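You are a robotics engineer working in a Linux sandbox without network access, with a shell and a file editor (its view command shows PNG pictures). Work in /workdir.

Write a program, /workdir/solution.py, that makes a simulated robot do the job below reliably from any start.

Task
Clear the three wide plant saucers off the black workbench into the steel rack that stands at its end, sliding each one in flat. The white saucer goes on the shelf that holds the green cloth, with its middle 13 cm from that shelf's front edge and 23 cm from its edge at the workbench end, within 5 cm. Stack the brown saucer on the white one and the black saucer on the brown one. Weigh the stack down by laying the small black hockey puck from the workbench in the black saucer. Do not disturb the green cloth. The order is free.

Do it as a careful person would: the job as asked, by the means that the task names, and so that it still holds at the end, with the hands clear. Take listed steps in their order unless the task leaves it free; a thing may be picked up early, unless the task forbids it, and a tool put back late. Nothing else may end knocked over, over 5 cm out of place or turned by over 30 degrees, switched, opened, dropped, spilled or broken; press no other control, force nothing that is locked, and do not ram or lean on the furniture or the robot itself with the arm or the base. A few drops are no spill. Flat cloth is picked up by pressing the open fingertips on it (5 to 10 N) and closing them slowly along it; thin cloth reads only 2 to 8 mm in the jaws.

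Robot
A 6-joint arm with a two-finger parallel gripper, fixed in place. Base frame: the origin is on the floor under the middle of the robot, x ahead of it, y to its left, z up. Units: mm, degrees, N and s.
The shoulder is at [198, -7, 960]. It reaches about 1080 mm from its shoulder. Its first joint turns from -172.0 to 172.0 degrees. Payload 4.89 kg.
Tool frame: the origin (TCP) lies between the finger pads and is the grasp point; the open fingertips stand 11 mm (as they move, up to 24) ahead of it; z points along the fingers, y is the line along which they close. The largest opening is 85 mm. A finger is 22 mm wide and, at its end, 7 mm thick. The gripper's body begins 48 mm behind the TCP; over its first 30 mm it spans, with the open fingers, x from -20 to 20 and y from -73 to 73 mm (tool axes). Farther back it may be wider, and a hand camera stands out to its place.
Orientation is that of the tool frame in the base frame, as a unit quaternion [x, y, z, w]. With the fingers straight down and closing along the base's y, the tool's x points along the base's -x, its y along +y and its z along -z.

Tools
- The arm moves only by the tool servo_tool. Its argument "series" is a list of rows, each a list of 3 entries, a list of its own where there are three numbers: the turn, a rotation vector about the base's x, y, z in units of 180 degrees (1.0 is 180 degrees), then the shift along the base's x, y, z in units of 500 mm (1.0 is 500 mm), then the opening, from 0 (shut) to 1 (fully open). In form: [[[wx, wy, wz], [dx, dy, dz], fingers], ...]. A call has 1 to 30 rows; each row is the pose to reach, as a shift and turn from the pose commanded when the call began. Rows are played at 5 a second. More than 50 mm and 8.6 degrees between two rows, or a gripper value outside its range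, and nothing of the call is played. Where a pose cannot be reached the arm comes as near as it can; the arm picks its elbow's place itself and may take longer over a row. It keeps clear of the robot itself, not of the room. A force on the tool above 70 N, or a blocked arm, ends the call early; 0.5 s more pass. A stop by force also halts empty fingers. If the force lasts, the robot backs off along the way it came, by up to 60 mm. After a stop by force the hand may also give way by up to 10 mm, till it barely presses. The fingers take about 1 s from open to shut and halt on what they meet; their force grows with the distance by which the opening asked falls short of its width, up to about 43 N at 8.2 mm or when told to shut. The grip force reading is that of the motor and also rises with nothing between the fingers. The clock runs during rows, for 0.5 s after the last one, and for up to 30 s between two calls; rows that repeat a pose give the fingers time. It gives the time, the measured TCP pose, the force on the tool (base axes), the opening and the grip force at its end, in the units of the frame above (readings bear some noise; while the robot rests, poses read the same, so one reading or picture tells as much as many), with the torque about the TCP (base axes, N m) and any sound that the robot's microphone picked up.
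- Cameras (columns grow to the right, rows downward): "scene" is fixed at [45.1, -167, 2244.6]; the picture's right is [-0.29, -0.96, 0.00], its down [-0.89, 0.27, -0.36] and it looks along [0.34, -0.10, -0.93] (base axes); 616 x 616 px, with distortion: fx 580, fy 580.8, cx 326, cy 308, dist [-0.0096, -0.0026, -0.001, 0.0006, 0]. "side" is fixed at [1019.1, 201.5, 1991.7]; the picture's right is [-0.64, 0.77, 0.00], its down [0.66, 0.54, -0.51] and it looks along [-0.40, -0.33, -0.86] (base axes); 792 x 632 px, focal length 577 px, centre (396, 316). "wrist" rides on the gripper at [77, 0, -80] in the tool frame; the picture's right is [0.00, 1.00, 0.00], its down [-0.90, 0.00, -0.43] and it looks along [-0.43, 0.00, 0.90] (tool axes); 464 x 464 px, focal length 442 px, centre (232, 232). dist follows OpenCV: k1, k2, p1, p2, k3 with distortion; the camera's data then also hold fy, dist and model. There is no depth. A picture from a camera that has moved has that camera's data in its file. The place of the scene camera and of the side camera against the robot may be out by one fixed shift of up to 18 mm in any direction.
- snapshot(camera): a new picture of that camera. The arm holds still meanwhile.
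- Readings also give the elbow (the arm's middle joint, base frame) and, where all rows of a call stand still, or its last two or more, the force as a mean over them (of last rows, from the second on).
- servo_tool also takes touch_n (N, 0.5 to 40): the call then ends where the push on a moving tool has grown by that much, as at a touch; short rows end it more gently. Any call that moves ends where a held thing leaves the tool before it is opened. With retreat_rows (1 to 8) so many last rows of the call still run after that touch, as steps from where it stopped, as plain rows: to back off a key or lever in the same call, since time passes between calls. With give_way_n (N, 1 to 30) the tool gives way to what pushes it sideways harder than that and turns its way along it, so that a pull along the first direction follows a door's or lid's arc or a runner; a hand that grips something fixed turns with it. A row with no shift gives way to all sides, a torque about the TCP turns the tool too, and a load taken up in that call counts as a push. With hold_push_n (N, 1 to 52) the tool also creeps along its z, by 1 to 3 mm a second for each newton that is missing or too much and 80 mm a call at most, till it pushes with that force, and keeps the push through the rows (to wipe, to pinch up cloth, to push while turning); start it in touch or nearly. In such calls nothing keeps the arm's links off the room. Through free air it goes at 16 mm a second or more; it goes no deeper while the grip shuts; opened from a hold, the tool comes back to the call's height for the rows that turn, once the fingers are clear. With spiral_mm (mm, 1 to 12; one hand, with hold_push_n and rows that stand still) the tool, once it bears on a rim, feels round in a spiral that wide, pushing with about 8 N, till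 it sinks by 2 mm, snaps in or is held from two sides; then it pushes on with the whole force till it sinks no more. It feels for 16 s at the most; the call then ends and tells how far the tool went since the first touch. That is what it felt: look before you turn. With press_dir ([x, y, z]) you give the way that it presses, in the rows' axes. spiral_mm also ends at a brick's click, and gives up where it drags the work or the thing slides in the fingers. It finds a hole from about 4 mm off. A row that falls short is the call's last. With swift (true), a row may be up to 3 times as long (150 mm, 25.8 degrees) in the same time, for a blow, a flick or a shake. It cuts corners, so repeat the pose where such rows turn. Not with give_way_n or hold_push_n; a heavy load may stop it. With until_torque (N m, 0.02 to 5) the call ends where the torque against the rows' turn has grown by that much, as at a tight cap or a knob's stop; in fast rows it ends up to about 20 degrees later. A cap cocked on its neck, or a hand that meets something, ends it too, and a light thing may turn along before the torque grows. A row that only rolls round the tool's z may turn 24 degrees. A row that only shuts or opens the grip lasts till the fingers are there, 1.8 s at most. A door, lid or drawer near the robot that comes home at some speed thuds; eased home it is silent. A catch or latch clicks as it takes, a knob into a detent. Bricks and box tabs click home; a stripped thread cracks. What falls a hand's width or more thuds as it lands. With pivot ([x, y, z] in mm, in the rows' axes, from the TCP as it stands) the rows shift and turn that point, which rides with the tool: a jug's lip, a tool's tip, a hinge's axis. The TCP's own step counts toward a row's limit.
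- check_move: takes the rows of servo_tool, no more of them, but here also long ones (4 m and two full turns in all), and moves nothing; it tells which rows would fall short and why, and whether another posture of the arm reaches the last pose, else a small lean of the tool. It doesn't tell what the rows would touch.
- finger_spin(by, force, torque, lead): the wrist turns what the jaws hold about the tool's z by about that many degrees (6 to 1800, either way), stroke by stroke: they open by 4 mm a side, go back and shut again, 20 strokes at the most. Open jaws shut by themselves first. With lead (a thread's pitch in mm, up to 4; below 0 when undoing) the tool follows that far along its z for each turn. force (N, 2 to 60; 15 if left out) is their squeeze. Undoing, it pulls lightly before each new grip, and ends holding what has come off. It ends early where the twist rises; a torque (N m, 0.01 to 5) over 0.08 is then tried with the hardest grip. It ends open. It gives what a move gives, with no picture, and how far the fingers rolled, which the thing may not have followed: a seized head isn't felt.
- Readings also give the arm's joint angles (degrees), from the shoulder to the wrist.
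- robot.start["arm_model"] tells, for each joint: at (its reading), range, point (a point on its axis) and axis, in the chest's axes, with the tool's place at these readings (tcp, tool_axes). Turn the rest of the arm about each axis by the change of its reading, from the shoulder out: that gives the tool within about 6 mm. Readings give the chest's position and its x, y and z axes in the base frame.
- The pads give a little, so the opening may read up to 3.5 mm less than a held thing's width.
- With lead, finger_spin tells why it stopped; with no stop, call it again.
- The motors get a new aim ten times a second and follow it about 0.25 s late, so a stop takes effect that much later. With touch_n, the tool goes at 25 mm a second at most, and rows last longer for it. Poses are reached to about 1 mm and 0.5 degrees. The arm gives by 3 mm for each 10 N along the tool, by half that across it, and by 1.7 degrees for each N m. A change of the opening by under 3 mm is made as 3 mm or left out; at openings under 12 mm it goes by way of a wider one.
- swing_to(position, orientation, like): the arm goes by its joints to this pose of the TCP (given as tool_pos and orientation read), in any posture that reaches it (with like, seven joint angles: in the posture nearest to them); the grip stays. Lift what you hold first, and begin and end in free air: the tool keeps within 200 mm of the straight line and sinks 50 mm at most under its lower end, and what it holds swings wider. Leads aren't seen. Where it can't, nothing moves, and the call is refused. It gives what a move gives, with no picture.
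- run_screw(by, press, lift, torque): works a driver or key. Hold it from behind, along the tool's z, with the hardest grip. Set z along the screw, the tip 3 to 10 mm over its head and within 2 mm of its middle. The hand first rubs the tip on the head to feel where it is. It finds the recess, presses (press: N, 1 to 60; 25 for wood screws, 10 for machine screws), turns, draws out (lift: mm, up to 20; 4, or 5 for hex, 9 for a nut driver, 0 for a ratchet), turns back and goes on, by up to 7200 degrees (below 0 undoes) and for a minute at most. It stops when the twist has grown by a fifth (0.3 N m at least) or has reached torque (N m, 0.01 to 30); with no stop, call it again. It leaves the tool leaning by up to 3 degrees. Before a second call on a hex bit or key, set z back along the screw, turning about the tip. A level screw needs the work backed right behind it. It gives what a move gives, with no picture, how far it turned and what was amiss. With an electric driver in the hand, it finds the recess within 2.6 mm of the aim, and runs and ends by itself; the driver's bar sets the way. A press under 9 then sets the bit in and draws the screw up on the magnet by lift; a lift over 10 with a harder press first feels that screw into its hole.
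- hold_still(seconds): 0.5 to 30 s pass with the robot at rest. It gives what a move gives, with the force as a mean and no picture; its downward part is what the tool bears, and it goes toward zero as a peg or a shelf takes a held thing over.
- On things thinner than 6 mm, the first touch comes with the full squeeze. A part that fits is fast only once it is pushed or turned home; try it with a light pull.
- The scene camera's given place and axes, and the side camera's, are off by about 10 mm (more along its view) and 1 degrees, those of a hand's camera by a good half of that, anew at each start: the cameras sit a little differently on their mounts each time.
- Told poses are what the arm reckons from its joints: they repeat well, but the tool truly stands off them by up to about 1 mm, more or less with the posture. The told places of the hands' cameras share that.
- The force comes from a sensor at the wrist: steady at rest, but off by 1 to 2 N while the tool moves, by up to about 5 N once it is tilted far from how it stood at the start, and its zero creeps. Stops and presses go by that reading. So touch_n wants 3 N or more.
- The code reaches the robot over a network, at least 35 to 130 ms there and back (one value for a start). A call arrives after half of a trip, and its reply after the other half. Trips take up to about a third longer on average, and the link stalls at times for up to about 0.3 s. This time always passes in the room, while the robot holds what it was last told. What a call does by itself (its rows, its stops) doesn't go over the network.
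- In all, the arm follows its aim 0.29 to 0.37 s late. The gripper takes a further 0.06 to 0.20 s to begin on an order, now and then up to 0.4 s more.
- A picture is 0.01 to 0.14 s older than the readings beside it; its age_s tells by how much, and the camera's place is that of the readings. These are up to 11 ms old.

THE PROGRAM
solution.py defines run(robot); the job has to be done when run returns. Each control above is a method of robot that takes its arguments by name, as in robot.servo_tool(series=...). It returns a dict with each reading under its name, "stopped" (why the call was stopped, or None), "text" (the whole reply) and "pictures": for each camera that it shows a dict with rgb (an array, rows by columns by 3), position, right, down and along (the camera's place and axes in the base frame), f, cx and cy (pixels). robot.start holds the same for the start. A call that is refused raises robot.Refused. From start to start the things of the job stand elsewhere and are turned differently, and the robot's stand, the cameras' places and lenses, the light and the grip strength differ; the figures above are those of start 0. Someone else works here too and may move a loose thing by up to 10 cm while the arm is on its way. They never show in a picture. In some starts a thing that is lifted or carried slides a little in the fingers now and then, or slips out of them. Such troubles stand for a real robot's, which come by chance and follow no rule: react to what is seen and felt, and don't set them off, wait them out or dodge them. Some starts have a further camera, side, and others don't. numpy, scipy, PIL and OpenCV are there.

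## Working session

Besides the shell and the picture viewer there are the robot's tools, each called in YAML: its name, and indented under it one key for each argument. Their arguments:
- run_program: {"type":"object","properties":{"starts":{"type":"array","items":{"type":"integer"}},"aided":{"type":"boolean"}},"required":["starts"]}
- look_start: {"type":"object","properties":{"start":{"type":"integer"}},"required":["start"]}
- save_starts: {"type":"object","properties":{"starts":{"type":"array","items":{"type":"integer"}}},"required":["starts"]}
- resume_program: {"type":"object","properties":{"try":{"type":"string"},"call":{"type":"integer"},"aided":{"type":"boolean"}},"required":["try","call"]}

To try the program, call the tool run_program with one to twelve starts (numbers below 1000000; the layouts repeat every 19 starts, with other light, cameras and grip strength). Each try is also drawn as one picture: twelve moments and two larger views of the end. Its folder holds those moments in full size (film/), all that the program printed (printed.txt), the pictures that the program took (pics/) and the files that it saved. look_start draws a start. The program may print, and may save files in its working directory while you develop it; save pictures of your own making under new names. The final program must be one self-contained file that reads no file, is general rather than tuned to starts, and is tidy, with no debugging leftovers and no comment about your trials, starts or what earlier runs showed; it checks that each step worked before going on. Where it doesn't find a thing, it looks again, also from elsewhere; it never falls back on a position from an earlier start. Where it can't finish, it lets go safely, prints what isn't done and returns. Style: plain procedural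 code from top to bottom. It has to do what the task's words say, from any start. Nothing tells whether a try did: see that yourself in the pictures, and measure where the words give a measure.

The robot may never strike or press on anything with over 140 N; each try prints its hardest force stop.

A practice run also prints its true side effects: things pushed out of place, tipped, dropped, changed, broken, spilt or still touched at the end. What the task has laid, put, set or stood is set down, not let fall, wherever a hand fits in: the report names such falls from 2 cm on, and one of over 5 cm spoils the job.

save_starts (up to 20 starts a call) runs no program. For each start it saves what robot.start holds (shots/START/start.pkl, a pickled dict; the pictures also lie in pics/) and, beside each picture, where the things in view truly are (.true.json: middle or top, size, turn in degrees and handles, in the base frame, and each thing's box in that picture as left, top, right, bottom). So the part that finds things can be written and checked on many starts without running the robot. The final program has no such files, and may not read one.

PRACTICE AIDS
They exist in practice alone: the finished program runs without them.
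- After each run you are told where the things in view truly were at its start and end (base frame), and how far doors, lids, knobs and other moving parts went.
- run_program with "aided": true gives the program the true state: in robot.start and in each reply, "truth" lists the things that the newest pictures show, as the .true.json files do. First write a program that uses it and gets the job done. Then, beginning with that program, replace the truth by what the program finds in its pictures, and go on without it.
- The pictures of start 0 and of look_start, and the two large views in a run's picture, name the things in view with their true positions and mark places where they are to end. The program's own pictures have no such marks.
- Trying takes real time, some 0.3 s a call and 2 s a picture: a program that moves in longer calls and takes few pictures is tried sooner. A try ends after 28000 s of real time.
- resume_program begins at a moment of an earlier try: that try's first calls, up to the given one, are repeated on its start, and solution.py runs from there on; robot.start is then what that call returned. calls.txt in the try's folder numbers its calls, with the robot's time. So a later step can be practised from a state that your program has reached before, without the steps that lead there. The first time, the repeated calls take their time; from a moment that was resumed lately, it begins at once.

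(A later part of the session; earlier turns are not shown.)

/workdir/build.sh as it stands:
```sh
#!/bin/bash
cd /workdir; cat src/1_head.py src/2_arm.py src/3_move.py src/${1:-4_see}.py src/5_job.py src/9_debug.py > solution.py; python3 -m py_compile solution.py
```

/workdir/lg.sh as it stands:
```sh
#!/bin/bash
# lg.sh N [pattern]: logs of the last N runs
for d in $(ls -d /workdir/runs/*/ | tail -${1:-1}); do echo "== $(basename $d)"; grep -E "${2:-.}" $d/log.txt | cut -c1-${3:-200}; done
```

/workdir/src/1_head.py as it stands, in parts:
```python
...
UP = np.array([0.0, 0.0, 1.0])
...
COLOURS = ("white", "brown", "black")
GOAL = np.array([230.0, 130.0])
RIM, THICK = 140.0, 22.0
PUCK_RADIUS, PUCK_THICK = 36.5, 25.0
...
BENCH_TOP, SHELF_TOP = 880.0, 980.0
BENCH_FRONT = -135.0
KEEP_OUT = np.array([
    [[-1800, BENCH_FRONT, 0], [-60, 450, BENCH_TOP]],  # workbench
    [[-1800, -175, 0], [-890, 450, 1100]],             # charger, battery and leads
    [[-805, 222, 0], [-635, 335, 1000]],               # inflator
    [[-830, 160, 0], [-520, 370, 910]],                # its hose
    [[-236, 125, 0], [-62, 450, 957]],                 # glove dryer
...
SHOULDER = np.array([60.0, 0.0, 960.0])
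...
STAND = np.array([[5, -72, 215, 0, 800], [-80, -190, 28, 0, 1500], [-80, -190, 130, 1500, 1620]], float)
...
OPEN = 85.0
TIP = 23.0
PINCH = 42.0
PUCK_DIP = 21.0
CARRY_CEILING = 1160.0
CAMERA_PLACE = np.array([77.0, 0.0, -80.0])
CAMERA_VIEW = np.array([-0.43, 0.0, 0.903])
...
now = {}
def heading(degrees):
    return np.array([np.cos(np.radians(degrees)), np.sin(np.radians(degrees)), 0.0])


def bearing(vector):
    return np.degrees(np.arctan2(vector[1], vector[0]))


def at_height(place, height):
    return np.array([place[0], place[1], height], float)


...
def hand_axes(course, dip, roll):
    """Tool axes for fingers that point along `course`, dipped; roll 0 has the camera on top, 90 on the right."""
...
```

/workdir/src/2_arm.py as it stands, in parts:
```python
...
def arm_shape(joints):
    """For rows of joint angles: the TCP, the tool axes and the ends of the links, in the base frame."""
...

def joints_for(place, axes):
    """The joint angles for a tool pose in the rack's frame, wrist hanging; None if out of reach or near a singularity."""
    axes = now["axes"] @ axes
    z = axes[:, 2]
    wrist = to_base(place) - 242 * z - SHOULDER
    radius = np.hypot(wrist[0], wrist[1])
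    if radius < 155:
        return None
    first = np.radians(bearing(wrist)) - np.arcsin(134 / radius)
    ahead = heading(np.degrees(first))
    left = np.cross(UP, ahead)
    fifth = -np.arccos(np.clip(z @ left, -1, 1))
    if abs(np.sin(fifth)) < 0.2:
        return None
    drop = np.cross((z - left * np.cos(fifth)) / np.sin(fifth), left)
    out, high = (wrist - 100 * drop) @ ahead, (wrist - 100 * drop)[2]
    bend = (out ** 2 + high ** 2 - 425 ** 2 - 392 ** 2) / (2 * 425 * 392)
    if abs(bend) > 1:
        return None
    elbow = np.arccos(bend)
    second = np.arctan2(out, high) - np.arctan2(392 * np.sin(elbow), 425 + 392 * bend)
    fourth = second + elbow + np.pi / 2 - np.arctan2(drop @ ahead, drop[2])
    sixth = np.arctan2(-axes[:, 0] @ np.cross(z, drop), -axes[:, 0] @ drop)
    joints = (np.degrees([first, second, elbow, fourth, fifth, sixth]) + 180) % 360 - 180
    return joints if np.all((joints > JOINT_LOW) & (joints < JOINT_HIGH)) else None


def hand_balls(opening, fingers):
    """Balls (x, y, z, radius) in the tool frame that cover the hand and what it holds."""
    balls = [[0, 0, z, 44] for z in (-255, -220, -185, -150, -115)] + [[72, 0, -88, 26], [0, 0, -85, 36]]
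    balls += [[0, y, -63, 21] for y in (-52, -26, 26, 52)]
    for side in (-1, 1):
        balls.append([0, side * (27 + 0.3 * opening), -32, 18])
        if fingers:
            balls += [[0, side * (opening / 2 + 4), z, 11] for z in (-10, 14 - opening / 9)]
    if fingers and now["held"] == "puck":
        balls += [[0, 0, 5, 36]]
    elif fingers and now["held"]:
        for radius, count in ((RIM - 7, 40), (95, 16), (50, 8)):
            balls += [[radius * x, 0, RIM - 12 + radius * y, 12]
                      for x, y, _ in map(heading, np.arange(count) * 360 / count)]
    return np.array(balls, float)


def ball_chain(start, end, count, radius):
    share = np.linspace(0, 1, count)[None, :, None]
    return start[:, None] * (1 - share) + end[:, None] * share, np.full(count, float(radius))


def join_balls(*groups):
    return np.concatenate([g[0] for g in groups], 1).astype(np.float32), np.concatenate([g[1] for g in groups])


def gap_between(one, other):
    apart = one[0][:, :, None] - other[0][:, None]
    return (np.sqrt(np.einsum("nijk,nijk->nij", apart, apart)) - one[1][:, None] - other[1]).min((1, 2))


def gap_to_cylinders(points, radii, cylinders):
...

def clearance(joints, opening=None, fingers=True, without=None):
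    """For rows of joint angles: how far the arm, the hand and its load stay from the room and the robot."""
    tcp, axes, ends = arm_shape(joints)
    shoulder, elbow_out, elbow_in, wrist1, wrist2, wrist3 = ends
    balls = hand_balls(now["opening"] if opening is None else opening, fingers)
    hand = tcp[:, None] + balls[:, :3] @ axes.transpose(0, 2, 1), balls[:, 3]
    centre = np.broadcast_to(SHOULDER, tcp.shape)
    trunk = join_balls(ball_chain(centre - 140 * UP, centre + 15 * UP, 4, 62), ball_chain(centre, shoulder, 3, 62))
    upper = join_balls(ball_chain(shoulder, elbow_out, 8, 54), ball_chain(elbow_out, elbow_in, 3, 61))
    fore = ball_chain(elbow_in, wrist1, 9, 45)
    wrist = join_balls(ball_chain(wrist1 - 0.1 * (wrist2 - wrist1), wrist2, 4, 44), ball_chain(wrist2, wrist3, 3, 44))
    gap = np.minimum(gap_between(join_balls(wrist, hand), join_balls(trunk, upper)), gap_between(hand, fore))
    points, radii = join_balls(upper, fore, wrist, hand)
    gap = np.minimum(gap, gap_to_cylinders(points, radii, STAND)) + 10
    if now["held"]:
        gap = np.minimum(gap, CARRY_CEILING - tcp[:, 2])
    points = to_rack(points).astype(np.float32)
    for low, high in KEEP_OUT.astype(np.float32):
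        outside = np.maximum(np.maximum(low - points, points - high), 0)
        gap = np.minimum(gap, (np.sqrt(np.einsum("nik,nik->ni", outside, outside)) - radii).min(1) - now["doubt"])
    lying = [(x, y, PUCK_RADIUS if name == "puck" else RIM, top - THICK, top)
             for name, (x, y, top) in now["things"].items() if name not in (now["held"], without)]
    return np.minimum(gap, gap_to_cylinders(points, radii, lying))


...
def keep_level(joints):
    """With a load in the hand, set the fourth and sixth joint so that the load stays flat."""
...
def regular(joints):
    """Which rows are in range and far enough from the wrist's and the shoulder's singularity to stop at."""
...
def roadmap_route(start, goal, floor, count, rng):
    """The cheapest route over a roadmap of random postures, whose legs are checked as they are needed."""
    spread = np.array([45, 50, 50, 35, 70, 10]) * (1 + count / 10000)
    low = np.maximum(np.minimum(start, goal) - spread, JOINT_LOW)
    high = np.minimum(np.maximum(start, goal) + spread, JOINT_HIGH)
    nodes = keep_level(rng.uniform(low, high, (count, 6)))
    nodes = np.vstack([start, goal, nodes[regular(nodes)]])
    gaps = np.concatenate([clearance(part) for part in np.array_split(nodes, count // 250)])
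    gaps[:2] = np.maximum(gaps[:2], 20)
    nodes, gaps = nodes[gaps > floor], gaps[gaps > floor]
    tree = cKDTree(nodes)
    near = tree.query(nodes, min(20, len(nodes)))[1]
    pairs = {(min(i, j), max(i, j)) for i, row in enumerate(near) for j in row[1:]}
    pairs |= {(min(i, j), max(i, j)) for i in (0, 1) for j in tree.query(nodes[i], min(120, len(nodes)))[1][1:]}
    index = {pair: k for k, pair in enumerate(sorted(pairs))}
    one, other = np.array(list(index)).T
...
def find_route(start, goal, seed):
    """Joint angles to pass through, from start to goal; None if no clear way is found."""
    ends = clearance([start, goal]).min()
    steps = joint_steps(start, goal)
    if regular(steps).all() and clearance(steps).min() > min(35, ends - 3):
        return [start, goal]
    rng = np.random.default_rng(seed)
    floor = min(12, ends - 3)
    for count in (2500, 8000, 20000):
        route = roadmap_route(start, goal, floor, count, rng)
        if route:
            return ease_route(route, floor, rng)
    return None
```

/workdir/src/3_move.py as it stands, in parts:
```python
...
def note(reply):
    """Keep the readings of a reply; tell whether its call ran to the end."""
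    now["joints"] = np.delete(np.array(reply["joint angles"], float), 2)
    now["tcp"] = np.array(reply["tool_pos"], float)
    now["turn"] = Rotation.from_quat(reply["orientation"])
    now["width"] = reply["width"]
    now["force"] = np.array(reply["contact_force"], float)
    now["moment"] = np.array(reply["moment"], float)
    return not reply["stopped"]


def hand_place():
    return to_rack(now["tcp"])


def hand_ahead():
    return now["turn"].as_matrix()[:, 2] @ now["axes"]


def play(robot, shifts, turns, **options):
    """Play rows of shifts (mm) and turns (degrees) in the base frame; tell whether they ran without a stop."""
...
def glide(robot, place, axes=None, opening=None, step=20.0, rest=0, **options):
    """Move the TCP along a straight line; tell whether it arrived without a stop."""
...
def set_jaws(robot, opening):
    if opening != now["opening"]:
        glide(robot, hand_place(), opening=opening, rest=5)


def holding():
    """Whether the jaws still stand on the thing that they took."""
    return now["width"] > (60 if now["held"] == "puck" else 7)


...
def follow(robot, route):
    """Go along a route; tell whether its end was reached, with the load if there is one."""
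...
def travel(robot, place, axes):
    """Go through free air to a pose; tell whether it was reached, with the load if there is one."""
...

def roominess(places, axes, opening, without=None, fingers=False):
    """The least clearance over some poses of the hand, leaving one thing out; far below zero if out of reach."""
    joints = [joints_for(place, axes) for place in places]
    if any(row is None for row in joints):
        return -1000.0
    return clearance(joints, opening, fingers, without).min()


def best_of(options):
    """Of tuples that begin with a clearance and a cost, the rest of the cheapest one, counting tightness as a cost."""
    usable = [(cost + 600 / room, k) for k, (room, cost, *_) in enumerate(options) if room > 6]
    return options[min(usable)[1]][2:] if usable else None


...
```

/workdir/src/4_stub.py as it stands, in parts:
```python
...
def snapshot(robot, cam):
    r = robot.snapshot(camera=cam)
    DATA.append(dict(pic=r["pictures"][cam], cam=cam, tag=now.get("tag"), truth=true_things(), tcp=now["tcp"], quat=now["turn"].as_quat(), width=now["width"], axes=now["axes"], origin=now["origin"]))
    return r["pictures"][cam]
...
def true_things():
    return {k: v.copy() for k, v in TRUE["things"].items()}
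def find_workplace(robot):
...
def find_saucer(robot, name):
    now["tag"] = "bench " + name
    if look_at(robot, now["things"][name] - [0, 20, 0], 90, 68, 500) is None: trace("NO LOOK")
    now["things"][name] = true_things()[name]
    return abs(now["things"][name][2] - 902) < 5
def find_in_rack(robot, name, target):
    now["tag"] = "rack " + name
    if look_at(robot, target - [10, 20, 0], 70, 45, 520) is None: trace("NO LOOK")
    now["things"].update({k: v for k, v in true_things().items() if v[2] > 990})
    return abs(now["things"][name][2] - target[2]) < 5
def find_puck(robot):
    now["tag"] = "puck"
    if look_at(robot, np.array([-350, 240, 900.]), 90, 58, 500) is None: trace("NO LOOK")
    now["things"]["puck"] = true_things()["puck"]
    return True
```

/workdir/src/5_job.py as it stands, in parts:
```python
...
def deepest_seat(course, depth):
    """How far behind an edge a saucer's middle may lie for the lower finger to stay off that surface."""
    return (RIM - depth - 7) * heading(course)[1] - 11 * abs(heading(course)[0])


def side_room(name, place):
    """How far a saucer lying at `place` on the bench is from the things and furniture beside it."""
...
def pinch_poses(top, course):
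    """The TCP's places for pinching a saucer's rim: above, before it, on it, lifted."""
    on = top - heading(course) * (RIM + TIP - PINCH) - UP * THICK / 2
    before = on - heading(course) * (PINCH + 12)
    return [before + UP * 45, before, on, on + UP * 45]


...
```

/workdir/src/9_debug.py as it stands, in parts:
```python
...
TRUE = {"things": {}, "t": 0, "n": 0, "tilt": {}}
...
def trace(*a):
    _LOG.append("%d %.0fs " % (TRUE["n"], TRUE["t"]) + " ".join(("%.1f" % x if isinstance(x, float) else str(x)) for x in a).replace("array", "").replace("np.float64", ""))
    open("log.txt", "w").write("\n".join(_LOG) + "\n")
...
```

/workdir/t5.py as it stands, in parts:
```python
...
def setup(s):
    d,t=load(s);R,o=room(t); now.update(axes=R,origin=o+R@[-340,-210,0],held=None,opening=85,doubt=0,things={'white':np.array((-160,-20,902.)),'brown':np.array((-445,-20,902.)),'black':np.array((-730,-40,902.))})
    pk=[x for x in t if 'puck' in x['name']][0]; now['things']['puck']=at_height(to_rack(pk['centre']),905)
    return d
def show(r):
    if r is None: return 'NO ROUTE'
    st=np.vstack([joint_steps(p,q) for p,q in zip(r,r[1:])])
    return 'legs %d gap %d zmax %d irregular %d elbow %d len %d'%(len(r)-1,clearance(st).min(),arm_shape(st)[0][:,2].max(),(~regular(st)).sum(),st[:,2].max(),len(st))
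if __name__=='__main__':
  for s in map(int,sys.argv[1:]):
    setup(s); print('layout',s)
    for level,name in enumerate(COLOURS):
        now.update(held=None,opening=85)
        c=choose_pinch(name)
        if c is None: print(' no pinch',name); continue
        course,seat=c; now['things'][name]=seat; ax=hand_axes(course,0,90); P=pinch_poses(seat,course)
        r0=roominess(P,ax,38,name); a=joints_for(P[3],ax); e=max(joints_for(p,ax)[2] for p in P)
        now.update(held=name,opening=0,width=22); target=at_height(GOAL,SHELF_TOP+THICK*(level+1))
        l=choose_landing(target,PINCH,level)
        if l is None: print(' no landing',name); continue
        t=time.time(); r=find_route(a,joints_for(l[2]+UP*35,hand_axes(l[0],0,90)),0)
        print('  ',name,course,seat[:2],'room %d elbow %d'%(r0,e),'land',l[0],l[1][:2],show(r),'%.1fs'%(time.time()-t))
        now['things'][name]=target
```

```bash
cd /workdir && cat > src/x_exp.py <<'E'

def rows_for(steps):
    tcp, axes, _ = arm_shape(steps)
    turns = (Rotation.from_matrix(axes) * now["turn"].inv()).as_rotvec(degrees=True)
    return [[(t / 180).tolist(), (s / 500).tolist(), now["opening"] / OPEN] for t, s in zip(turns, tcp - now["tcp"])]
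def run(robot):
    now.update(held=None, opening=OPEN, things={}, doubt=0)
    note(robot.start)
    now["axes"], now["origin"] = TRUE["axes"], TRUE["origin"]
    now["things"] = true_things()
    home = np.array([20, -10, 135, 35, -110, 90.])
    trace(follow(robot, find_route(now["joints"], home, 0)), now["joints"])
    for op in (85, 30):
      set_jaws(robot, op)
      for j2, j3, lean, j6 in [(-5, 155, 0, 90), (-5, 150, 0, 90), (-5, 140, 0, 90), (28, 110, 0, 90), (-20, 110, 0, 90), (-5, 155, 0, 0), (-5, 155, 0, -90), (-5, 140, -30, 45), (-5, 140, -60, 0)][:9 if op == 85 else 3]:
        a = np.array([20, j2, j3, j2 + j3 - 90 + lean, -112, j6]); b = a.copy(); b[4] = -168
        r = robot.check_move(series=rows_for(np.vstack([(a + home) / 2, np.linspace(a, b, 29)])))
        trace("a5", op, a, r["text"][:260].replace("\n", " "))
    for j2, a5 in [(-5, -128), (-5, -110), (-5, -90), (-25, -90), (10, -128), (-25, -128), (-5, -50)]:
        a = np.array([20, j2, 149, j2 + 149 - 90, a5, 90]); b = a + [0, 0, 14, 14, 0, 0]
        r = robot.check_move(series=rows_for(np.vstack([(a + home) / 2, np.linspace(a, b, 29)])))
        trace("elbow", a, r["text"][:260].replace("\n", " "))
E
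cat src/1_head.py src/2_arm.py src/3_move.py src/4_stub.py src/5_job.py src/x_exp.py src/9_debug.py > solution.py
```

```text
(no output)
```

run_program:
  starts: [27]
  aided: true

```text
start 27: the program ran to its end; ended at 15 s after 23 calls; force stops 0; side effects: none; picture: runs/010_start27/film.png
truly, at the start (base frame, mm): plant saucer middle [382.0, -467.0, 891.0], turned 45.0 degrees; car care rack third shelf top [191.0, -983.0, 980.0], turned -135.0 degrees; plant saucer middle [583.0, -265.0, 891.0], turned 45.0 degrees; plant saucer middle [771.0, -50.0, 891.0], turned 45.0 degrees; hockey puck middle [654.0, -550.0, 893.0], turned 123.0 degrees; glass cloth middle [84.0, -1071.0, 983.0], its own corners [[81.0, -1206.0, 983.0], [216.0, -1079.0, 984.0], [89.0, -943.0, 983.0], [-46.0, -1070.0, 983.0]], 100% lying open
truly, at the end (base frame, mm): plant saucer middle [382.0, -467.0, 891.0], turned 45.0 degrees; car care rack third shelf top [191.0, -983.0, 980.0], turned -135.0 degrees; plant saucer middle [583.0, -265.0, 891.0], turned 45.0 degrees; plant saucer middle [771.0, -50.0, 891.0], turned 45.0 degrees; hockey puck middle [654.0, -550.0, 893.0], turned 123.0 degrees; glass cloth middle [84.0, -1071.0, 983.0], its own corners [[81.0, -1206.0, 983.0], [216.0, -1079.0, 984.0], [89.0, -943.0, 983.0], [-46.0, -1070.0, 983.0]], 100% lying open
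```

```bash
cd /workdir && ./lg.sh 1 . 330
```

```text
== 010_start27
3 11s True [  20.   -10.1  135.    34.7 -109.8   90. ]
4 11s a5 85 [  20   -5  155   60 -112   90] would fall short: row 22, 23, 24, 25, 26, 27, 28, 29, 30 (row 22: the arm would meet the robot's body; short by 3.0 mm and 1.0 degrees; no clear posture reaches the last pose from here; it does with the tool turned by [9.0, 6.0, -11.0] degrees about the base a
5 11s a5 85 [  20   -5  150   55 -112   90] would fall short: row 22, 23, 24, 25, 26, 27, 28, 29, 30 (row 22: the arm would meet the robot's body; short by 4.0 mm and 1.0 degrees; no clear posture reaches the last pose from here; it does with the tool turned by [9.0, 6.0, -11.0] degrees about the base a
6 11s a5 85 [  20   -5  140   45 -112   90] would fall short: row 22, 23, 24, 25, 26, 27, 28, 29, 30 (row 22: the arm would meet the robot's body; short by 6.0 mm and 2.0 degrees; no clear posture reaches the last pose from here; it does with the tool turned by [-13.0, -8.0, 0.0] degrees about the base 
7 11s a5 85 [  20   28  110   48 -112   90] would fall short: row 22, 23, 24, 25, 26, 27, 28, 29, 30 (row 22: the arm would meet the robot's body; short by 5.0 mm and 1.0 degrees; no clear posture reaches the last pose from here; it does with the tool turned by [-13.0, -8.0, 0.0] degrees about the base 
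8 11s a5 85 [  20  -20  110    0 -112   90] would fall short: row 22, 23, 24, 25, 26, 27, 28, 29, 30 (row 22: the arm would meet the robot's body; short by 5.0 mm and 1.0 degrees; another posture of the arm reaches the last pose)
9 11s a5 85 [  20   -5  155   60 -112    0] every row is in reach
10 11s a5 85 [  20   -5  155   60 -112  -90] would fall short: row 23, 24, 25, 26, 27, 28, 29, 30 (row 23: the arm would meet the robot's body; short by 10.0 mm and 2.0 degrees; no clear posture reaches the last pose from here; it does with the tool turned by [-9.0, -6.0, -11.0] degrees about the base ax
11 11s a5 85 [  20   -5  140   15 -112   45] every row is in reach
12 11s a5 85 [  20   -5  140  -15 -112    0] every row is in reach
14 14s a5 30 [  20   -5  155   60 -112   90] would fall short: row 26, 27, 28, 29, 30 (row 26: the arm would meet the robot's body; short by 8.0 mm and 2.0 degrees; no clear posture reaches the last pose from here; it does with the tool turned by [9.0, 6.0, -11.0] degrees about the base axes)
15 14s a5 30 [  20   -5  150   55 -112   90] would fall short: row 26, 27, 28, 29, 30 (row 26: the arm would meet the robot's body; short by 9.0 mm and 2.0 degrees; no clear posture reaches the last pose from here; it does with the tool turned by [9.0, 6.0, -11.0] degrees about the base axes)
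16 14s a5 30 [  20   -5  140   45 -112   90] would fall short: row 26, 27, 28, 29, 30 (row 26: the arm would meet the robot's body; short by 11.0 mm and 3.0 degrees; no clear posture reaches the last pose from here; it does with the tool turned by [-13.0, -8.0, 0.0] degrees about the base axes)
17 14s elbow [  20   -5  149   54 -128   90] would fall short: row 19, 20, 21, 22, 23, 24, 25, 26, 27, 28, 29, 30 (row 19: the arm would meet the robot's body; short by 3.0 mm and 0.0 degrees; no clear posture reaches the last pose from here; it does with the tool turned by [0.0, 0.0, -15.0] degrees abou
18 14s elbow [  20   -5  149   54 -110   90] would fall short: row 20, 21, 22, 23, 24, 25, 26, 27, 28, 29, 30 (row 20: the arm would meet the robot's body; short by 4.0 mm and 0.0 degrees; no clear posture reaches the last pose from here; it does with the tool turned by [0.0, -11.0, -11.0] degrees about 
19 14s elbow [ 20  -5 149  54 -90  90] would fall short: row 21, 22, 23, 24, 25, 26, 27, 28, 29, 30 (row 21: the arm would meet the robot's body; short by 4.0 mm and 0.0 degrees; no clear posture reaches the last pose from here; it does with the tool turned by [4.0, -10.0, -11.0] degrees about the 
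20 14s elbow [ 20 -25 149  34 -90  90] would fall short: row 8, 9, 10, 11, 12, 13, 14, 15, 16, 17, 18, 19, 20, 21, 22, 23, 24, 25, 26, 27, 28, 29, 30 (row 8: the arm would meet the robot's body; short by 5.0 mm and 0.0 degrees; no clear posture reaches the last pose from here; it does with the tool
21 14s elbow [  20   10  149   69 -128   90] would fall short: row 26, 27, 28, 29, 30 (row 26: the arm would meet the robot's body; short by 4.0 mm and 0.0 degrees; no clear posture reaches the last pose from here; it does with the tool turned by [0.0, 0.0, -15.0] degrees about the base axes)
22 14s elbow [  20  -25  149   34 -128   90] would fall short: row 9, 10, 11, 12, 13, 14, 15, 16, 17, 18, 19, 20, 21, 22, 23, 24, 25, 26, 27, 28, 29, 30 (row 9: the arm would meet the robot's body; short by 4.0 mm and 0.0 degrees; no clear posture reaches the last pose from here; it does with the tool tu
23 14s elbow [ 20  -5 149  54 -50  90] would fall short: row 20, 21, 22, 23, 24, 25, 26, 27, 28, 29, 30 (row 20: the arm would meet the robot's body; short by 6.0 mm and 0.0 degrees; no clear posture reaches the last pose from here; it does with the tool turned by [0.0, 0.0, -15.0] degrees about th
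23 14s END {'white': [-160, -20, 902], 'brown': [-445, -21, 902], 'black': [-730, -40, 902], 'puck': [-294, 231, 906]} cpu 0.5
```

```bash
cd /workdir && cat > t7.py <<'E'
exec(open('t5.py').read().split("if __name__")[0])
np.set_printoptions(precision=1)
setup(8)
def parts(q,op):
    joints=np.array([q],float)
    tcp, axes, ends = arm_shape(joints)
    shoulder, elbow_out, elbow_in, wrist1, wrist2, wrist3 = ends
    balls = hand_balls(op, True)
    hand = tcp[:, None] + balls[:, :3] @ axes.transpose(0, 2, 1), balls[:, 3]
    centre = np.broadcast_to(SHOULDER, tcp.shape)
    trunk = join_balls(ball_chain(centre - 140 * UP, centre + 15 * UP, 4, 62), ball_chain(centre, shoulder, 3, 62))
    upper = join_balls(ball_chain(shoulder, elbow_out, 8, 54), ball_chain(elbow_out, elbow_in, 3, 61))
    fore = ball_chain(elbow_in, wrist1, 9, 45)
    wrist = join_balls(ball_chain(wrist1 - 0.1 * (wrist2 - wrist1), wrist2, 4, 44), ball_chain(wrist2, wrist3, 3, 44))
    fing=(hand[0][:,7:],hand[1][7:]); body=(hand[0][:,:5],hand[1][:5])
    return 'w-trunk %.0f w-upper %.0f h-trunk %.0f body-fore %.0f fing-fore %.0f'%tuple(gap_between(a,b)[0] for a,b in((wrist,trunk),(wrist,upper),(hand,trunk),(body,fore),(fing,fore)))
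for lab,op,j2,j3,a5,j6 in [('lim',85,-5,155,-151,90),('lim',85,28,110,-151,90),('lim',85,-5,155,-152,-90),('ok',85,-5,155,-168,0),('lim',30,-5,150,-158.5,90),
  ('lim',30,-5,157.3,-128,90),('lim',30,-5,157.8,-110,90),('lim',30,-5,158.3,-90,90),('lim',30,-25,151.8,-90,90),('lim',30,10,160.8,-128,90),('lim',30,-25,152.3,-128,90),('lim',30,-5,157.7,-50,90),('stuck',22,-8.7,155.9,-122,90),('ok',38,-4.2,157.3,-117.6,90)]:
    print(lab,op,j2,j3,a5,j6,parts([20,j2,j3,j2+j3-90,a5,j6],op))
E
python3 t7.py
```

```text
lim 85 -5 155 -151 90 w-trunk 54 w-upper 62 h-trunk 48 body-fore 30 fing-fore 37
lim 85 28 110 -151 90 w-trunk 356 w-upper 271 h-trunk 350 body-fore 30 fing-fore 37
lim 85 -5 155 -152 -90 w-trunk 54 w-upper 62 h-trunk 48 body-fore 28 fing-fore 36
ok 85 -5 155 -168 0 w-trunk 54 w-upper 62 h-trunk 51 body-fore 14 fing-fore 48
lim 30 -5 150 -158.5 90 w-trunk 82 w-upper 90 h-trunk 77 body-fore 22 fing-fore 24
lim 30 -5 157.3 -128 90 w-trunk 41 w-upper 49 h-trunk 31 body-fore 53 fing-fore 84
lim 30 -5 157.8 -110 90 w-trunk 38 w-upper 46 h-trunk 26 body-fore 67 fing-fore 121
lim 30 -5 158.3 -90 90 w-trunk 35 w-upper 43 h-trunk 23 body-fore 73 fing-fore 159
lim 30 -25 151.8 -90 90 w-trunk 37 w-upper 45 h-trunk 25 body-fore 73 fing-fore 159
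lim 30 10 160.8 -128 90 w-trunk 32 w-upper 31 h-trunk 38 body-fore 53 fing-fore 84
lim 30 -25 152.3 -128 90 w-trunk 35 w-upper 43 h-trunk 25 body-fore 53 fing-fore 84
lim 30 -5 157.7 -50 90 w-trunk 39 w-upper 47 h-trunk 30 body-fore 66 fing-fore 216
stuck 22 -8.7 155.9 -122 90 w-trunk 42 w-upper 50 h-trunk 31 body-fore 58 fing-fore 96
ok 38 -4.2 157.3 -117.6 90 w-trunk 42 w-upper 50 h-trunk 31 body-fore 62 fing-fore 105
```

```bash
cd /workdir && python3 - <<'E'
p='src/2_arm.py'; s=open(p).read()
a=s.index('def clearance('); b=s.index('    if now["held"]:\n        gap = np.minimum(gap, CARRY')
s=s[:a]+'''def clearance(joints, opening=None, fingers=True, without=None):
    """For rows of joint angles: how far the arm, the hand and its load stay from the room and the robot."""
    tcp, axes, ends = arm_shape(joints)
    shoulder, elbow_out, elbow_in, wrist1, wrist2, wrist3 = ends
    opening = now["opening"] if opening is None else opening
    balls = hand_balls(opening, fingers)
    hand = tcp[:, None] + balls[:, :3] @ axes.transpose(0, 2, 1), balls[:, 3]
    centre = np.broadcast_to(SHOULDER, tcp.shape)
    trunk = join_balls(ball_chain(centre - 140 * UP, centre + 15 * UP, 4, 62), ball_chain(centre, shoulder, 3, 62))
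    upper = join_balls(ball_chain(shoulder, elbow_out, 8, 54), ball_chain(elbow_out, elbow_in, 3, 61))
    fore = ball_chain(elbow_in, wrist1, 9, 45)
    wrist = join_balls(ball_chain(wrist1 - 0.1 * (wrist2 - wrist1), wrist2, 4, 44), ball_chain(wrist2, wrist3, 3, 44))
    # The robot halts at fixed distances from itself, so little more room than these is needed.
    gap = 4 + 3 * np.min([gap_between(wrist, join_balls(trunk, upper)) - 42,
                          gap_between(hand, join_balls(trunk, upper)) - 31,
                          gap_between((hand[0][:, 5:], hand[1][5:]), fore) - 17 - opening / 4], 0)
    points, radii = join_balls(upper, fore, wrist, hand)
    gap = np.minimum(gap, gap_to_cylinders(points, radii, STAND) + 10)
'''+s[b:]
open(p,'w').write(s)
E
python3 t5.py 0 1 2 3 7 8 11 16
cat > t6.py <<'E'
src=open('t5.py').read().split("if __name__")[0]
exec(src)
import inspect
code=open('src/2_arm.py').read(); code=code[code.index('def joints_for'):code.index('def hand_balls')]
exec(code.replace('fifth = -np.arccos(np.clip(z @ left, -1, 1))','fifth = -np.sign(z@ahead)*np.arccos(np.clip(z @ left, -1, 1))'))
setup(11); name='white'
for x in (-180,-160,-140,-120):
  out=[]
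  for course in list(range(66,82,2))+list(range(120,160,4)):
    y=min(-20,BENCH_FRONT+deepest_seat(course,PINCH)); seat=np.array([x,y,902.]); ax=hand_axes(course,0,90)
    P=pinch_poses(seat,course)
    r=[roominess([p],ax,34,name) for p in P]
    if min(r)>-40: out.append('%d(y%d,s%d):%d/%d/%d/%d'%(course,y,side_room(name,seat),*r))
  print(x,*out)
E
python3 t6.py
```

```text
layout 0
   white 63 [-160.  -59.] room 40 elbow 157 land 57 [221.  70.] legs 5 gap 20 zmax 1088 irregular 0 elbow 153 len 119 1.6s
   brown 90 [-445.  -44.] room 43 elbow 143 land 60 [214.  81.] legs 5 gap 24 zmax 1096 irregular 0 elbow 144 len 120 1.8s
   black 99 [-730.  -47.] room 42 elbow 106 land 51 [216.  77.] legs 3 gap 13 zmax 1104 irregular 0 elbow 144 len 139 3.3s
layout 1
   white 69 [-160.  -54.] room 43 elbow 154 land 75 [218.  85.] legs 5 gap 17 zmax 1080 irregular 0 elbow 152 len 119 1.8s
   brown 90 [-445.  -44.] room 43 elbow 135 land 75 [217.  82.] legs 5 gap 24 zmax 1099 irregular 0 elbow 151 len 124 2.0s
   black 93 [-730.  -40.] room 30 elbow 90 land 75 [217.  82.] legs 4 gap 14 zmax 1116 irregular 0 elbow 150 len 166 2.9s
layout 2
   white 60 [-160.  -62.] room 41 elbow 155 land 60 [212.  73.] legs 5 gap 23 zmax 1076 irregular 0 elbow 151 len 95 1.5s
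   brown 90 [-445.  -44.] room 43 elbow 148 land 63 [217.  81.] legs 5 gap 24 zmax 1098 irregular 0 elbow 148 len 105 1.6s
   black 93 [-730.  -40.] room 39 elbow 105 land 63 [217.  81.] legs 4 gap 14 zmax 1094 irregular 0 elbow 144 len 124 2.1s
layout 3
   white 63 [-160.  -59.] room 42 elbow 155 land 75 [218.  85.] legs 4 gap 20 zmax 1087 irregular 0 elbow 150 len 115 1.8s
   brown 90 [-445.  -44.] room 44 elbow 142 land 75 [217.  82.] legs 4 gap 24 zmax 1094 irregular 0 elbow 146 len 122 1.9s
   black 93 [-730.  -40.] room 31 elbow 98 land 75 [217.  82.] legs 4 gap 14 zmax 1103 irregular 0 elbow 146 len 141 2.5s
layout 7
   white 51 [-160.  -71.] room 32 elbow 157 land 48 [207.  60.] legs 5 gap 24 zmax 1061 irregular 0 elbow 154 len 95 1.5s
   brown 87 [-445.  -45.] room 44 elbow 156 land 51 [216.  77.] legs 3 gap 24 zmax 1081 irregular 0 elbow 150 len 107 2.0s
   black 93 [-730.  -40.] room 39 elbow 116 land 51 [216.  77.] legs 4 gap 14 zmax 1099 irregular 0 elbow 142 len 123 2.1s
layout 8
   white 54 [-160.  -68.] room 38 elbow 154 land 57 [221.  70.] legs 4 gap 24 zmax 1072 irregular 0 elbow 149 len 87 1.6s
   brown 90 [-445.  -44.] room 43 elbow 155 land 54 [219.  76.] legs 4 gap 24 zmax 1089 irregular 0 elbow 152 len 95 1.7s
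   black 90 [-730.  -40.] room 40 elbow 110 land 51 [216.  77.] legs 4 gap 15 zmax 1096 irregular 0 elbow 139 len 107 1.9s
layout 11
 no pinch white
   brown 102 [-445.  -48.] room 43 elbow 142 land 45 [220.  69.] NO ROUTE 7.0s
   black 108 [-730.  -52.] room 40 elbow 100 land 45 [220.  69.] legs 5 gap 12 zmax 1143 irregular 43 elbow 145 len 179 8.0s
layout 16
   white 57 [-160.  -65.] room 39 elbow 155 land 75 [218.  85.] legs 4 gap 21 zmax 1076 irregular 0 elbow 150 len 118 1.8s
   brown 90 [-445.  -44.] room 44 elbow 150 land 75 [217.  82.] legs 5 gap 24 zmax 1093 irregular 0 elbow 144 len 121 1.9s
   black 93 [-730.  -40.] room 39 elbow 107 land 75 [217.  82.] legs 4 gap 14 zmax 1099 irregular 0 elbow 145 len 141 2.6s
-180 74(y-50,s-9):-34/-34/39/39 76(y-49,s-9):-21/-21/29/39 78(y-48,s-9):-4/-4/-16/-10 152(y-101,s1):-34/-34/-35/-35 156(y-108,s3):-35/-35/-35/-35
-160 72(y-51,s10):-35/-35/41/41 74(y-50,s10):-22/-22/2/9 148(y-96,s18):-34/-34/-34/-34 152(y-101,s20):-28/-30/-35/-35 156(y-108,s22):-35/-35/-35/-35
-140 70(y-53,s3):-35/-35/19/28 72(y-51,s3):-22/-22/-25/-20 144(y-90,s20):-34/-34/-34/-36 148(y-96,s23):-23/-23/-35/-35 152(y-101,s27):-30/-30/-35/-35 156(y-108,s30):-35/-35/-35/-35
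-120 68(y-54,s-14):-35/-35/-7/-1 144(y-90,s4):-21/-21/-34/-34 148(y-96,s7):-15/-15/-35/-35 152(y-101,s11):-31/-31/-35/-35 156(y-108,s15):-35/-35/-35/-35
```

```bash
cd /workdir && python3 - <<'E'
p='src/2_arm.py'; s=open(p).read()
s=s.replace('opening = now["opening"] if opening is None else opening','opening = now["width"] if opening is None else opening')
s=s.replace('''    nodes = keep_level(rng.uniform(low, high, (count, 6)))
    nodes = np.vstack([start, goal, nodes[regular(nodes)]])
''','''    nodes = keep_level(rng.uniform(low, high, (count * 8, 6)))
    height = arm_shape(nodes)[0][:, 2]
    useful = regular(nodes) & (height > BENCH_TOP) & (height < (CARRY_CEILING if now["held"] else 1600))
    nodes = np.vstack([start, goal, nodes[useful][:count]])
''')
s=s.replace('for count in (2500, 8000, 20000):','for count in (1500, 5000, 15000):').replace('(1 + count / 10000)','(1 + count / 15000)')
open(p,'w').write(s)
p='src/1_head.py'; s=open(p).read()
s=s.replace('CARRY_CEILING = 1160.0','CARRY_CEILING = 1180.0')
open(p,'w').write(s)
p='src/3_move.py'; s=open(p).read()
a=s.index('def roominess(')
s=s[:a]+'''def best_of(options, opening, without=None):
    """Choose among (cost, poses, ...) for a piece of work, counting tightness as a cost; gives (poses, ...) or None.

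    The first pose is travelled to. At the others the fingers are at work, near the thing named by `without`.
    """
    best, least = None, np.inf
    for cost, poses, *rest in sorted(options, key=lambda option: option[0]):
        if cost + 8 > least:
            break
        joints = [joints_for(*pose) for pose in poses]
        if any(row is None for row in joints):
            continue
        gaps = clearance(joints, opening, False, without)
        gaps[0] = clearance(joints[0], opening)[0]
        if gaps.min() > 6 and cost + np.mean(600 / gaps) < least:
            best, least = (poses, *rest), cost + np.mean(600 / gaps)
    return best


def look_at(robot, spot, course, slope, distance, roll=0):
    """A wrist picture of `spot`, taken as nearly as the arm allows along the given line of sight."""
    options = []
    for aside, lower, farther in itertools.product(range(-40, 41, 8), (-12, -6, 0, 6, 12, 18), (-50, 0, 50)):
        axes = hand_axes(course + aside, slope - lower - 25 * np.cos(np.radians(roll)), roll)
        place = spot - axes @ (CAMERA_VIEW * (distance + farther) + CAMERA_PLACE)
        options.append((abs(aside) / 2 + abs(lower) + abs(farther) / 10, [(place, axes)]))
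    choice = best_of(options, OPEN)
    if choice is None or not travel(robot, *choice[0][0]):
        return None
    set_jaws(robot, OPEN)
    return snapshot(robot, "wrist")

'''
s=s.replace('''    now["moment"] = np.array(reply["moment"], float)
''','').replace('''    now["force"] = np.array(reply["contact_force"], float)
''','')
s=s.replace('''def hand_ahead():
    return now["turn"].as_matrix()[:, 2] @ now["axes"]


''','')
open(p,'w').write(s)
E
cat > src/5_job.py <<'E'

# ---------------------------------------------------------------- the saucers

def pinch_depth():
    """How far the fingertips reach over the rim: the saucer thickens inwards, up to its flat foot."""
    return PINCH if now["width"] > THICK - 1.2 else (now["width"] - 9.3) / 0.36


def deepest_seat(course, depth):
    """How far behind an edge a saucer's middle may lie for the lower finger to stay off that surface."""
    return (RIM - depth - 7) * heading(course)[1] - 11 * abs(heading(course)[0])


def side_room(name, place):
    """How far a saucer lying at `place` on the bench is from the things and furniture beside it."""
    gaps = [np.linalg.norm(np.maximum(np.maximum(low[:2] - place[:2], place[:2] - high[:2]), 0)) - RIM - 6
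            for low, high in KEEP_OUT[2:] if low[2] < BENCH_TOP]
    gaps += [np.linalg.norm(other[:2] - place[:2]) - RIM - (PUCK_RADIUS if key == "puck" else RIM - 4)
             for key, other in now["things"].items() if key != name and other[2] < SHELF_TOP]
    return min(gaps)


def pinch_poses(top, course, slant):
    """The poses for pinching a saucer's rim, coming in at a slant: above, before it, on it, lifted."""
    level, turned = hand_axes(course, 0, 90), hand_axes(course - slant / 4, 0, 90)
    along, across = (RIM - PINCH) * heading(slant)[:2]
    way = np.sqrt((RIM + 12 + abs(slant) / 5) ** 2 - across ** 2) - along
    tips = top - heading(course) * (RIM - PINCH) - UP * THICK / 2
    before, on = tips - heading(course + slant) * way - turned[:, 2] * TIP, tips - level[:, 2] * TIP
    return [(before + UP * 55, turned), (before, turned), (on, level), (on + UP * 45, level)]


def choose_pinch(name):
    """The poses for pinching a saucer on the bench, and where it has to lie for them."""
    top = now["things"][name]
    options = []
    for course, aside, out in itertools.product(range(42, 133, 3), (0, -20, 20, -50, 50, -100, 100), (0, 10, 20)):
        seat = top + [aside, 0, 0]
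        seat[1] = min(top[1], BENCH_FRONT + deepest_seat(course, PINCH)) - out
        moved = np.linalg.norm(seat - top)
        if moved < 3:
            seat, moved = top, 0
        elif side_room(name, seat) < 2 or seat[1] < BENCH_FRONT + 55 or seat[0] > -130:
            continue
        cost = moved / 3 + 15 * (moved > 0) + 8 * max(0, -side_room(name, seat)) + abs(course - 90) / 5
        options += [(cost + abs(slant) / 5, pinch_poses(seat, course, slant), seat)
                    for slant in (0, -55, 55) if 10 < course + slant < 170]
    return best_of(options, PINCH_OPENING, name)


def drag(robot, name, to):
    """Slide a saucer by pressing the shut fingertips on its top."""
    top = now["things"][name]
    shift = at_height(to - top, 0)
    options = []
    for course, dip in itertools.product(range(40, 131, 10), (20, 30, 40, 50)):
        axes = hand_axes(course, dip, 0)
        start = top + heading(bearing(shift)) * 20 - axes @ [-11, 0, TIP]
        options.append((abs(dip - 40) / 2 + abs(course - 80) / 10,
                        [(place, axes) for place in (start + UP * 40, start, start + shift)]))
    choice = best_of(options, 0, name)
    if choice is None or not travel(robot, *choice[0][0]):
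        return
    start, axes = choice[0][1]
    glide(robot, start + UP * 8, axes, opening=0, step=6, rest=2, touch_n=8)
    glide(robot, start - UP * 6, axes, step=2, touch_n=5)
    trace("drag touch", hand_place() - start)
    if abs(hand_place()[2] - start[2]) < 4:
        glide(robot, hand_place(), axes, rest=3, hold_push_n=9, press_dir=[0, 0, -1])
        glide(robot, hand_place() + shift, axes, step=4, rest=1, hold_push_n=9, press_dir=[0, 0, -1])
    glide(robot, at_height(hand_place(), start[2] + 40), axes)


def take_saucer(robot, name):
    """One try at getting a saucer off the bench; tell whether it is in the hand."""
    for _ in range(6):
        choice = find_saucer(robot, name) and choose_pinch(name)
        trace("pinch", name, now["things"].get(name), choice and (choice[1], bearing(choice[0][2][1][:, 2]), bearing(choice[0][1][1][:, 2])))
        if not choice:
            return False
        (above, before, on, lifted), seat = choice
        if np.array_equal(seat, now["things"][name]):
            break
        drag(robot, name, seat - [0, 2, 0])
    else:
        return False
    if not travel(robot, *above):
        return False
    if glide(robot, *before, opening=PINCH_OPENING, step=8, rest=1, touch_n=8):
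        glide(robot, *on, step=4, touch_n=6)
        set_jaws(robot, 0)
        trace("pinched", hand_place() - on[0], now["width"], now["joints"])
        if pinch_depth() > 28:
            now["held"] = name
            glide(robot, hand_place() + UP * 45, on[1], step=8)
            if holding():
                return True
            now["held"] = None
            glide(robot, *above, opening=PINCH_OPENING)
            return False
        set_jaws(robot, PINCH_OPENING)
        glide(robot, *before, step=10)
    glide(robot, *above)
    return False


def choose_landing(target, level):
    """The poses for setting the held saucer down, short of `target` so that the lower finger is free, and its place."""
    depth = pinch_depth()
    options = []
    for course, skew in itertools.product(range(42, 91, 3), (0, 12, 24, 36)):
        way, axes = heading(course + skew), hand_axes(course, 0, 90)
        back = (depth + 8) / heading(skew)[0] if level else (target[1] - deepest_seat(course, depth)) / way[1]
        seat = target - way * max(back, 0)
        on = seat - heading(course) * (RIM + TIP - depth) - UP * now["width"] / 2
        off = on - heading(course) * (depth + 10)
        poses = [(place, axes) for place in (on + UP * 40, on, off, off + UP * 50)]
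        options.append((back / 5 + abs(course + skew - 75) / 5, poses, seat))
    return best_of(options, 30)


def set_saucer_down(robot, name, target, level):
    """Carry the held saucer flat into the rack and let go of it there; tell whether that was done."""
    for _ in range(3):
        depth, choice = pinch_depth(), choose_landing(target, level)
        trace("landing", name, depth, choice and (choice[1], bearing(choice[0][0][1][:, 2])))
        if choice is None or not travel(robot, *choice[0][0]):
            return False
        if abs(pinch_depth() - depth) < 3:
            break
    (_, (on, axes), off, clear), seat = choice
    glide(robot, on + UP * 10, axes, step=7, touch_n=8)
    glide(robot, on - UP * 5, axes, step=2, touch_n=4)
    trace("landed", hand_place() - on, pinch_depth())
    now["things"][name], now["held"] = seat, None
    set_jaws(robot, 32)
    glide(robot, *off, step=8)
    glide(robot, *clear)
    return True


def push(robot, name, to):
    """Slide a saucer in the rack by pushing the shut fingertips on its rim; tell whether they could get behind it."""
    top = now["things"][name]
    way = heading(bearing(to - top))
    options = []
    for course, dip in itertools.product(range(39, 121, 3), (0, 15, 30)):
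        skew, axes = abs(course - bearing(way)), hand_axes(course, dip, 90)
        corner = 11 * np.clip(way @ axes[:, 0] * 12, -1, 1)
        tip = -way * RIM - UP * 3 - axes @ [corner, 0, TIP]
        places = top + tip - way * 14 + UP * 45, top + tip - way * 14, to + tip - way * 1.5
        if skew < 40:
            options.append((skew / 2 + abs(dip - 15) / 5, [(place, axes) for place in places]))
    choice = best_of(options, 0, name)
    trace("push", name, top, to, choice and choice[0][0][1][:, 2])
    if choice is None:
        return False
    above, before, end = choice[0]
    set_jaws(robot, 0)
    if not travel(robot, *above):
        return False
    if glide(robot, *before, step=8, touch_n=6):
        glide(robot, *end, step=4, touch_n=12)
        glide(robot, hand_place() - way * 20, step=10)
    glide(robot, hand_place() + UP * 45)
    return True


def seat_saucer(robot, name, target):
    """Slide the top saucer in the rack until it is seen at `target`."""
    for _ in range(5):
        if not find_in_rack(robot, name, target):
            return False
        if np.linalg.norm(now["things"][name] - target) < 10:
            return True
        if not push(robot, name, target):
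            drag(robot, name, target)
    return False


# ---------------------------------------------------------------- the puck

def puck_poses(foot, course):
    """The poses for gripping or releasing the puck that stands at `foot`: back from it, on it, lifted."""
    axes = hand_axes(course, PUCK_DIP, 0)
    on = foot + UP * (4 - (axes @ [-11, 0, 15])[2])
    return [(on - axes[:, 2] * 70 + UP * 15, axes), (on, axes), (on + UP * 40, axes)]


def take_puck(robot):
    """One try at getting the puck off the bench; tell whether it is in the hand."""
    if not find_puck(robot):
        return False
    foot = now["things"]["puck"] - UP * PUCK_THICK
    choice = best_of([(abs(course - 90) / 10, puck_poses(foot, course)) for course in range(20, 151, 5)], OPEN, "puck")
    if choice is None or not travel(robot, *choice[0][0]):
        return False
    back, on, lifted = choice[0]
    now["tag"] = "puckclose"; snapshot(robot, "wrist")
    glide(robot, *on, step=5, touch_n=6)
    trace("puck approach", hand_place() - on[0], bearing(on[1][:, 2]))
    if np.linalg.norm(hand_place() - on[0]) < 5:
        set_jaws(robot, 0)
        now["held"] = "puck"
        if holding() and glide(robot, *lifted, step=10) and holding():
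            return True
        now["held"] = None
    glide(robot, *back, opening=OPEN, step=10)
    return False


def set_puck_down(robot, top):
    """Lay the held puck on the saucer whose middle is at `top`; tell whether that was done."""
    options = [(short + abs(course - 70) / 10, puck_poses(top - heading(course) * short, course)[::-1])
               for course, short in itertools.product(range(42, 100, 3), (0, 10, 20))]
    choice = best_of(options, OPEN, "black")
    if choice is None or not travel(robot, *choice[0][0]):
        return False
    _, (on, axes), back = choice[0]
    now["tag"] = "puckheld"; snapshot(robot, "wrist")
    glide(robot, on - UP * 8, axes, step=2.5, touch_n=4)
    trace("puck landed", hand_place() - on, now["width"])
    now["things"]["puck"], now["held"] = at_height(on, top[2] + PUCK_THICK), None
    set_jaws(robot, OPEN)
    glide(robot, *back, step=10)
    return True


def run(robot):
    now.update(held=None, opening=OPEN, things={}, doubt=0)
    note(robot.start)
    find_workplace(robot)
    for level, name in enumerate(COLOURS):
        target = at_height(now["things"][COLOURS[level - 1]] if level else GOAL, SHELF_TOP + THICK * (level + 1))
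        for _ in range(3):
            if take_saucer(robot, name) and set_saucer_down(robot, name, target, level):
                break
            if now["held"] and holding():
                return trace("STUCK")
            now["held"] = None
        else:
            return trace("FAILED", name)
        trace("seated", seat_saucer(robot, name, target))
    for _ in range(3):
        if take_puck(robot) and set_puck_down(robot, now["things"]["black"]):
            break
        if now["held"] and holding():
            return trace("STUCK")
        now["held"] = None
    find_in_rack(robot, "black", now["things"]["black"])
    trace("DONE")
E
sed -i 's/^PINCH = 42.0/PINCH, PINCH_OPENING = 42.0, 36.0/' src/1_head.py
python3 - <<'E'
s=open('/workdir/t5.py').read()
s=s[:s.index("if __name__")]+'''if __name__=='__main__':
  for s in map(int,sys.argv[1:]):
    setup(s); print('layout',s)
    rooms=lambda P,op,n:[int(clearance(joints_for(*p),op,k==0,n if k else None)[0]) for k,p in enumerate(P)]
    for level,name in enumerate(COLOURS):
        now.update(held=None,opening=85,width=85); t=time.time()
        c=choose_pinch(name)
        if c is None: print(' no pinch',name); continue
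        P,seat=c; now['things'][name]=seat; r0=rooms(P,36,name); a=joints_for(*P[3])
        now.update(held=name,opening=0,width=22); target=at_height(GOAL,SHELF_TOP+THICK*(level+1))
        l=choose_landing(target,level)
        if l is None: print(' no landing',name); continue
        r=find_route(a,joints_for(*l[0][0]),0)
        print('  ',name,'%d/%d'%(bearing(P[1][1][:,2]),bearing(P[2][1][:,2])),seat[:2],r0,'land %d'%bearing(l[0][0][1][:,2]),l[1][:2],rooms(l[0],30,None),show(r),'%.1fs'%(time.time()-t))
        now['things'][name]=target
    now.update(held=None,width=85); foot=now['things']['puck']-UP*25
    P=best_of([(abs(course - 90) / 10, puck_poses(foot, course)) for course in range(20, 151, 5)], OPEN, "puck")[0]; r0=rooms(P,85,'puck')
    now.update(held='puck',width=69); top=now['things']['black']
    L=best_of([(short + abs(course - 70) / 10, puck_poses(top - heading(course) * short, course)[::-1]) for course, short in itertools.product(range(42, 100, 3), (0, 10, 20))], OPEN, "black")[0]
    print('   puck %d'%bearing(P[0][1][:,2]),r0,'land %d'%bearing(L[0][1][:,2]),rooms(L,85,'black'),show(find_route(joints_for(*P[2]),joints_for(*L[0]),0)))
'''
open('/workdir/t5.py','w').write(s)
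E
./build.sh 4_stub; python3 t5.py 0 7 8 11
```

```text
layout 0
   white 63/63 [-160.  -59.] [22, 40, 42, 44] land 51 [212.  64.] [27, 37, 66, 67] legs 6 gap 20 zmax 1117 irregular 0 elbow 153 len 108 1.8s
   brown 90/90 [-445.  -44.] [22, 61, 43, 46] land 51 [216.  77.] [27, 23, 64, 71] legs 4 gap 24 zmax 1111 irregular 0 elbow 144 len 110 1.9s
   black 99/99 [-730.  -47.] [22, 44, 44, 47] land 51 [216.  77.] [27, 27, 66, 72] legs 4 gap 13 zmax 1114 irregular 0 elbow 144 len 129 2.2s
   puck 70 [41, 13, 25] land 75 [21, 35, 46] legs 6 gap 21 zmax 1133 irregular 0 elbow 118 len 97
layout 7
   white 51/51 [-160.  -71.] [22, 32, 37, 40] land 42 [214.  53.] [27, 31, 61, 60] legs 4 gap 24 zmax 1064 irregular 0 elbow 154 len 84 2.0s
   brown 87/87 [-445.  -45.] [22, 57, 44, 47] land 45 [220.  69.] [29, 21, 53, 52] legs 4 gap 24 zmax 1101 irregular 0 elbow 150 len 95 2.0s
   black 93/93 [-730.  -45.] [22, 37, 44, 47] land 48 [213.  78.] [27, 22, 46, 46] legs 5 gap 14 zmax 1113 irregular 0 elbow 144 len 118 2.0s
   puck 85 [41, 13, 35] land 99 [21, 35, 43] legs 8 gap 21 zmax 1140 irregular 0 elbow 113 len 160
layout 8
   white 54/54 [-160.  -68.] [22, 79, 38, 41] land 51 [212.  64.] [27, 37, 52, 51] legs 4 gap 24 zmax 1060 irregular 0 elbow 151 len 74 1.7s
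   brown 87/87 [-445.  -45.] [22, 96, 44, 47] land 51 [216.  77.] [27, 23, 57, 56] legs 4 gap 24 zmax 1095 irregular 0 elbow 151 len 84 1.8s
   black 90/90 [-730.  -44.] [22, 41, 44, 46] land 51 [216.  77.] [27, 27, 57, 56] legs 4 gap 15 zmax 1109 irregular 0 elbow 140 len 103 2.1s
   puck 55 [15, 13, 14] land 93 [21, 35, 48] legs 6 gap 12 zmax 1137 irregular 0 elbow 105 len 149
layout 11
   white 85/72 [-160.  -52.] [28, 41, 40, 40] land 42 [214.  53.] [27, 31, 29, 68] legs 9 gap 14 zmax 1149 irregular 32 elbow 154 len 243 6.3s
   brown 102/102 [-445.  -48.] [22, 45, 44, 47] land 45 [220.  69.] [29, 21, 40, 65] legs 6 gap 23 zmax 1146 irregular 32 elbow 142 len 153 4.3s
   black 108/108 [-730.  -52.] [22, 41, 44, 46] land 48 [213.  78.] [27, 22, 45, 63] legs 7 gap 12 zmax 1152 irregular 31 elbow 140 len 179 4.2s
   puck 80 [41, 13, 36] land 72 [20, 35, 35] legs 5 gap 20 zmax 1132 irregular 0 elbow 129 len 106
```

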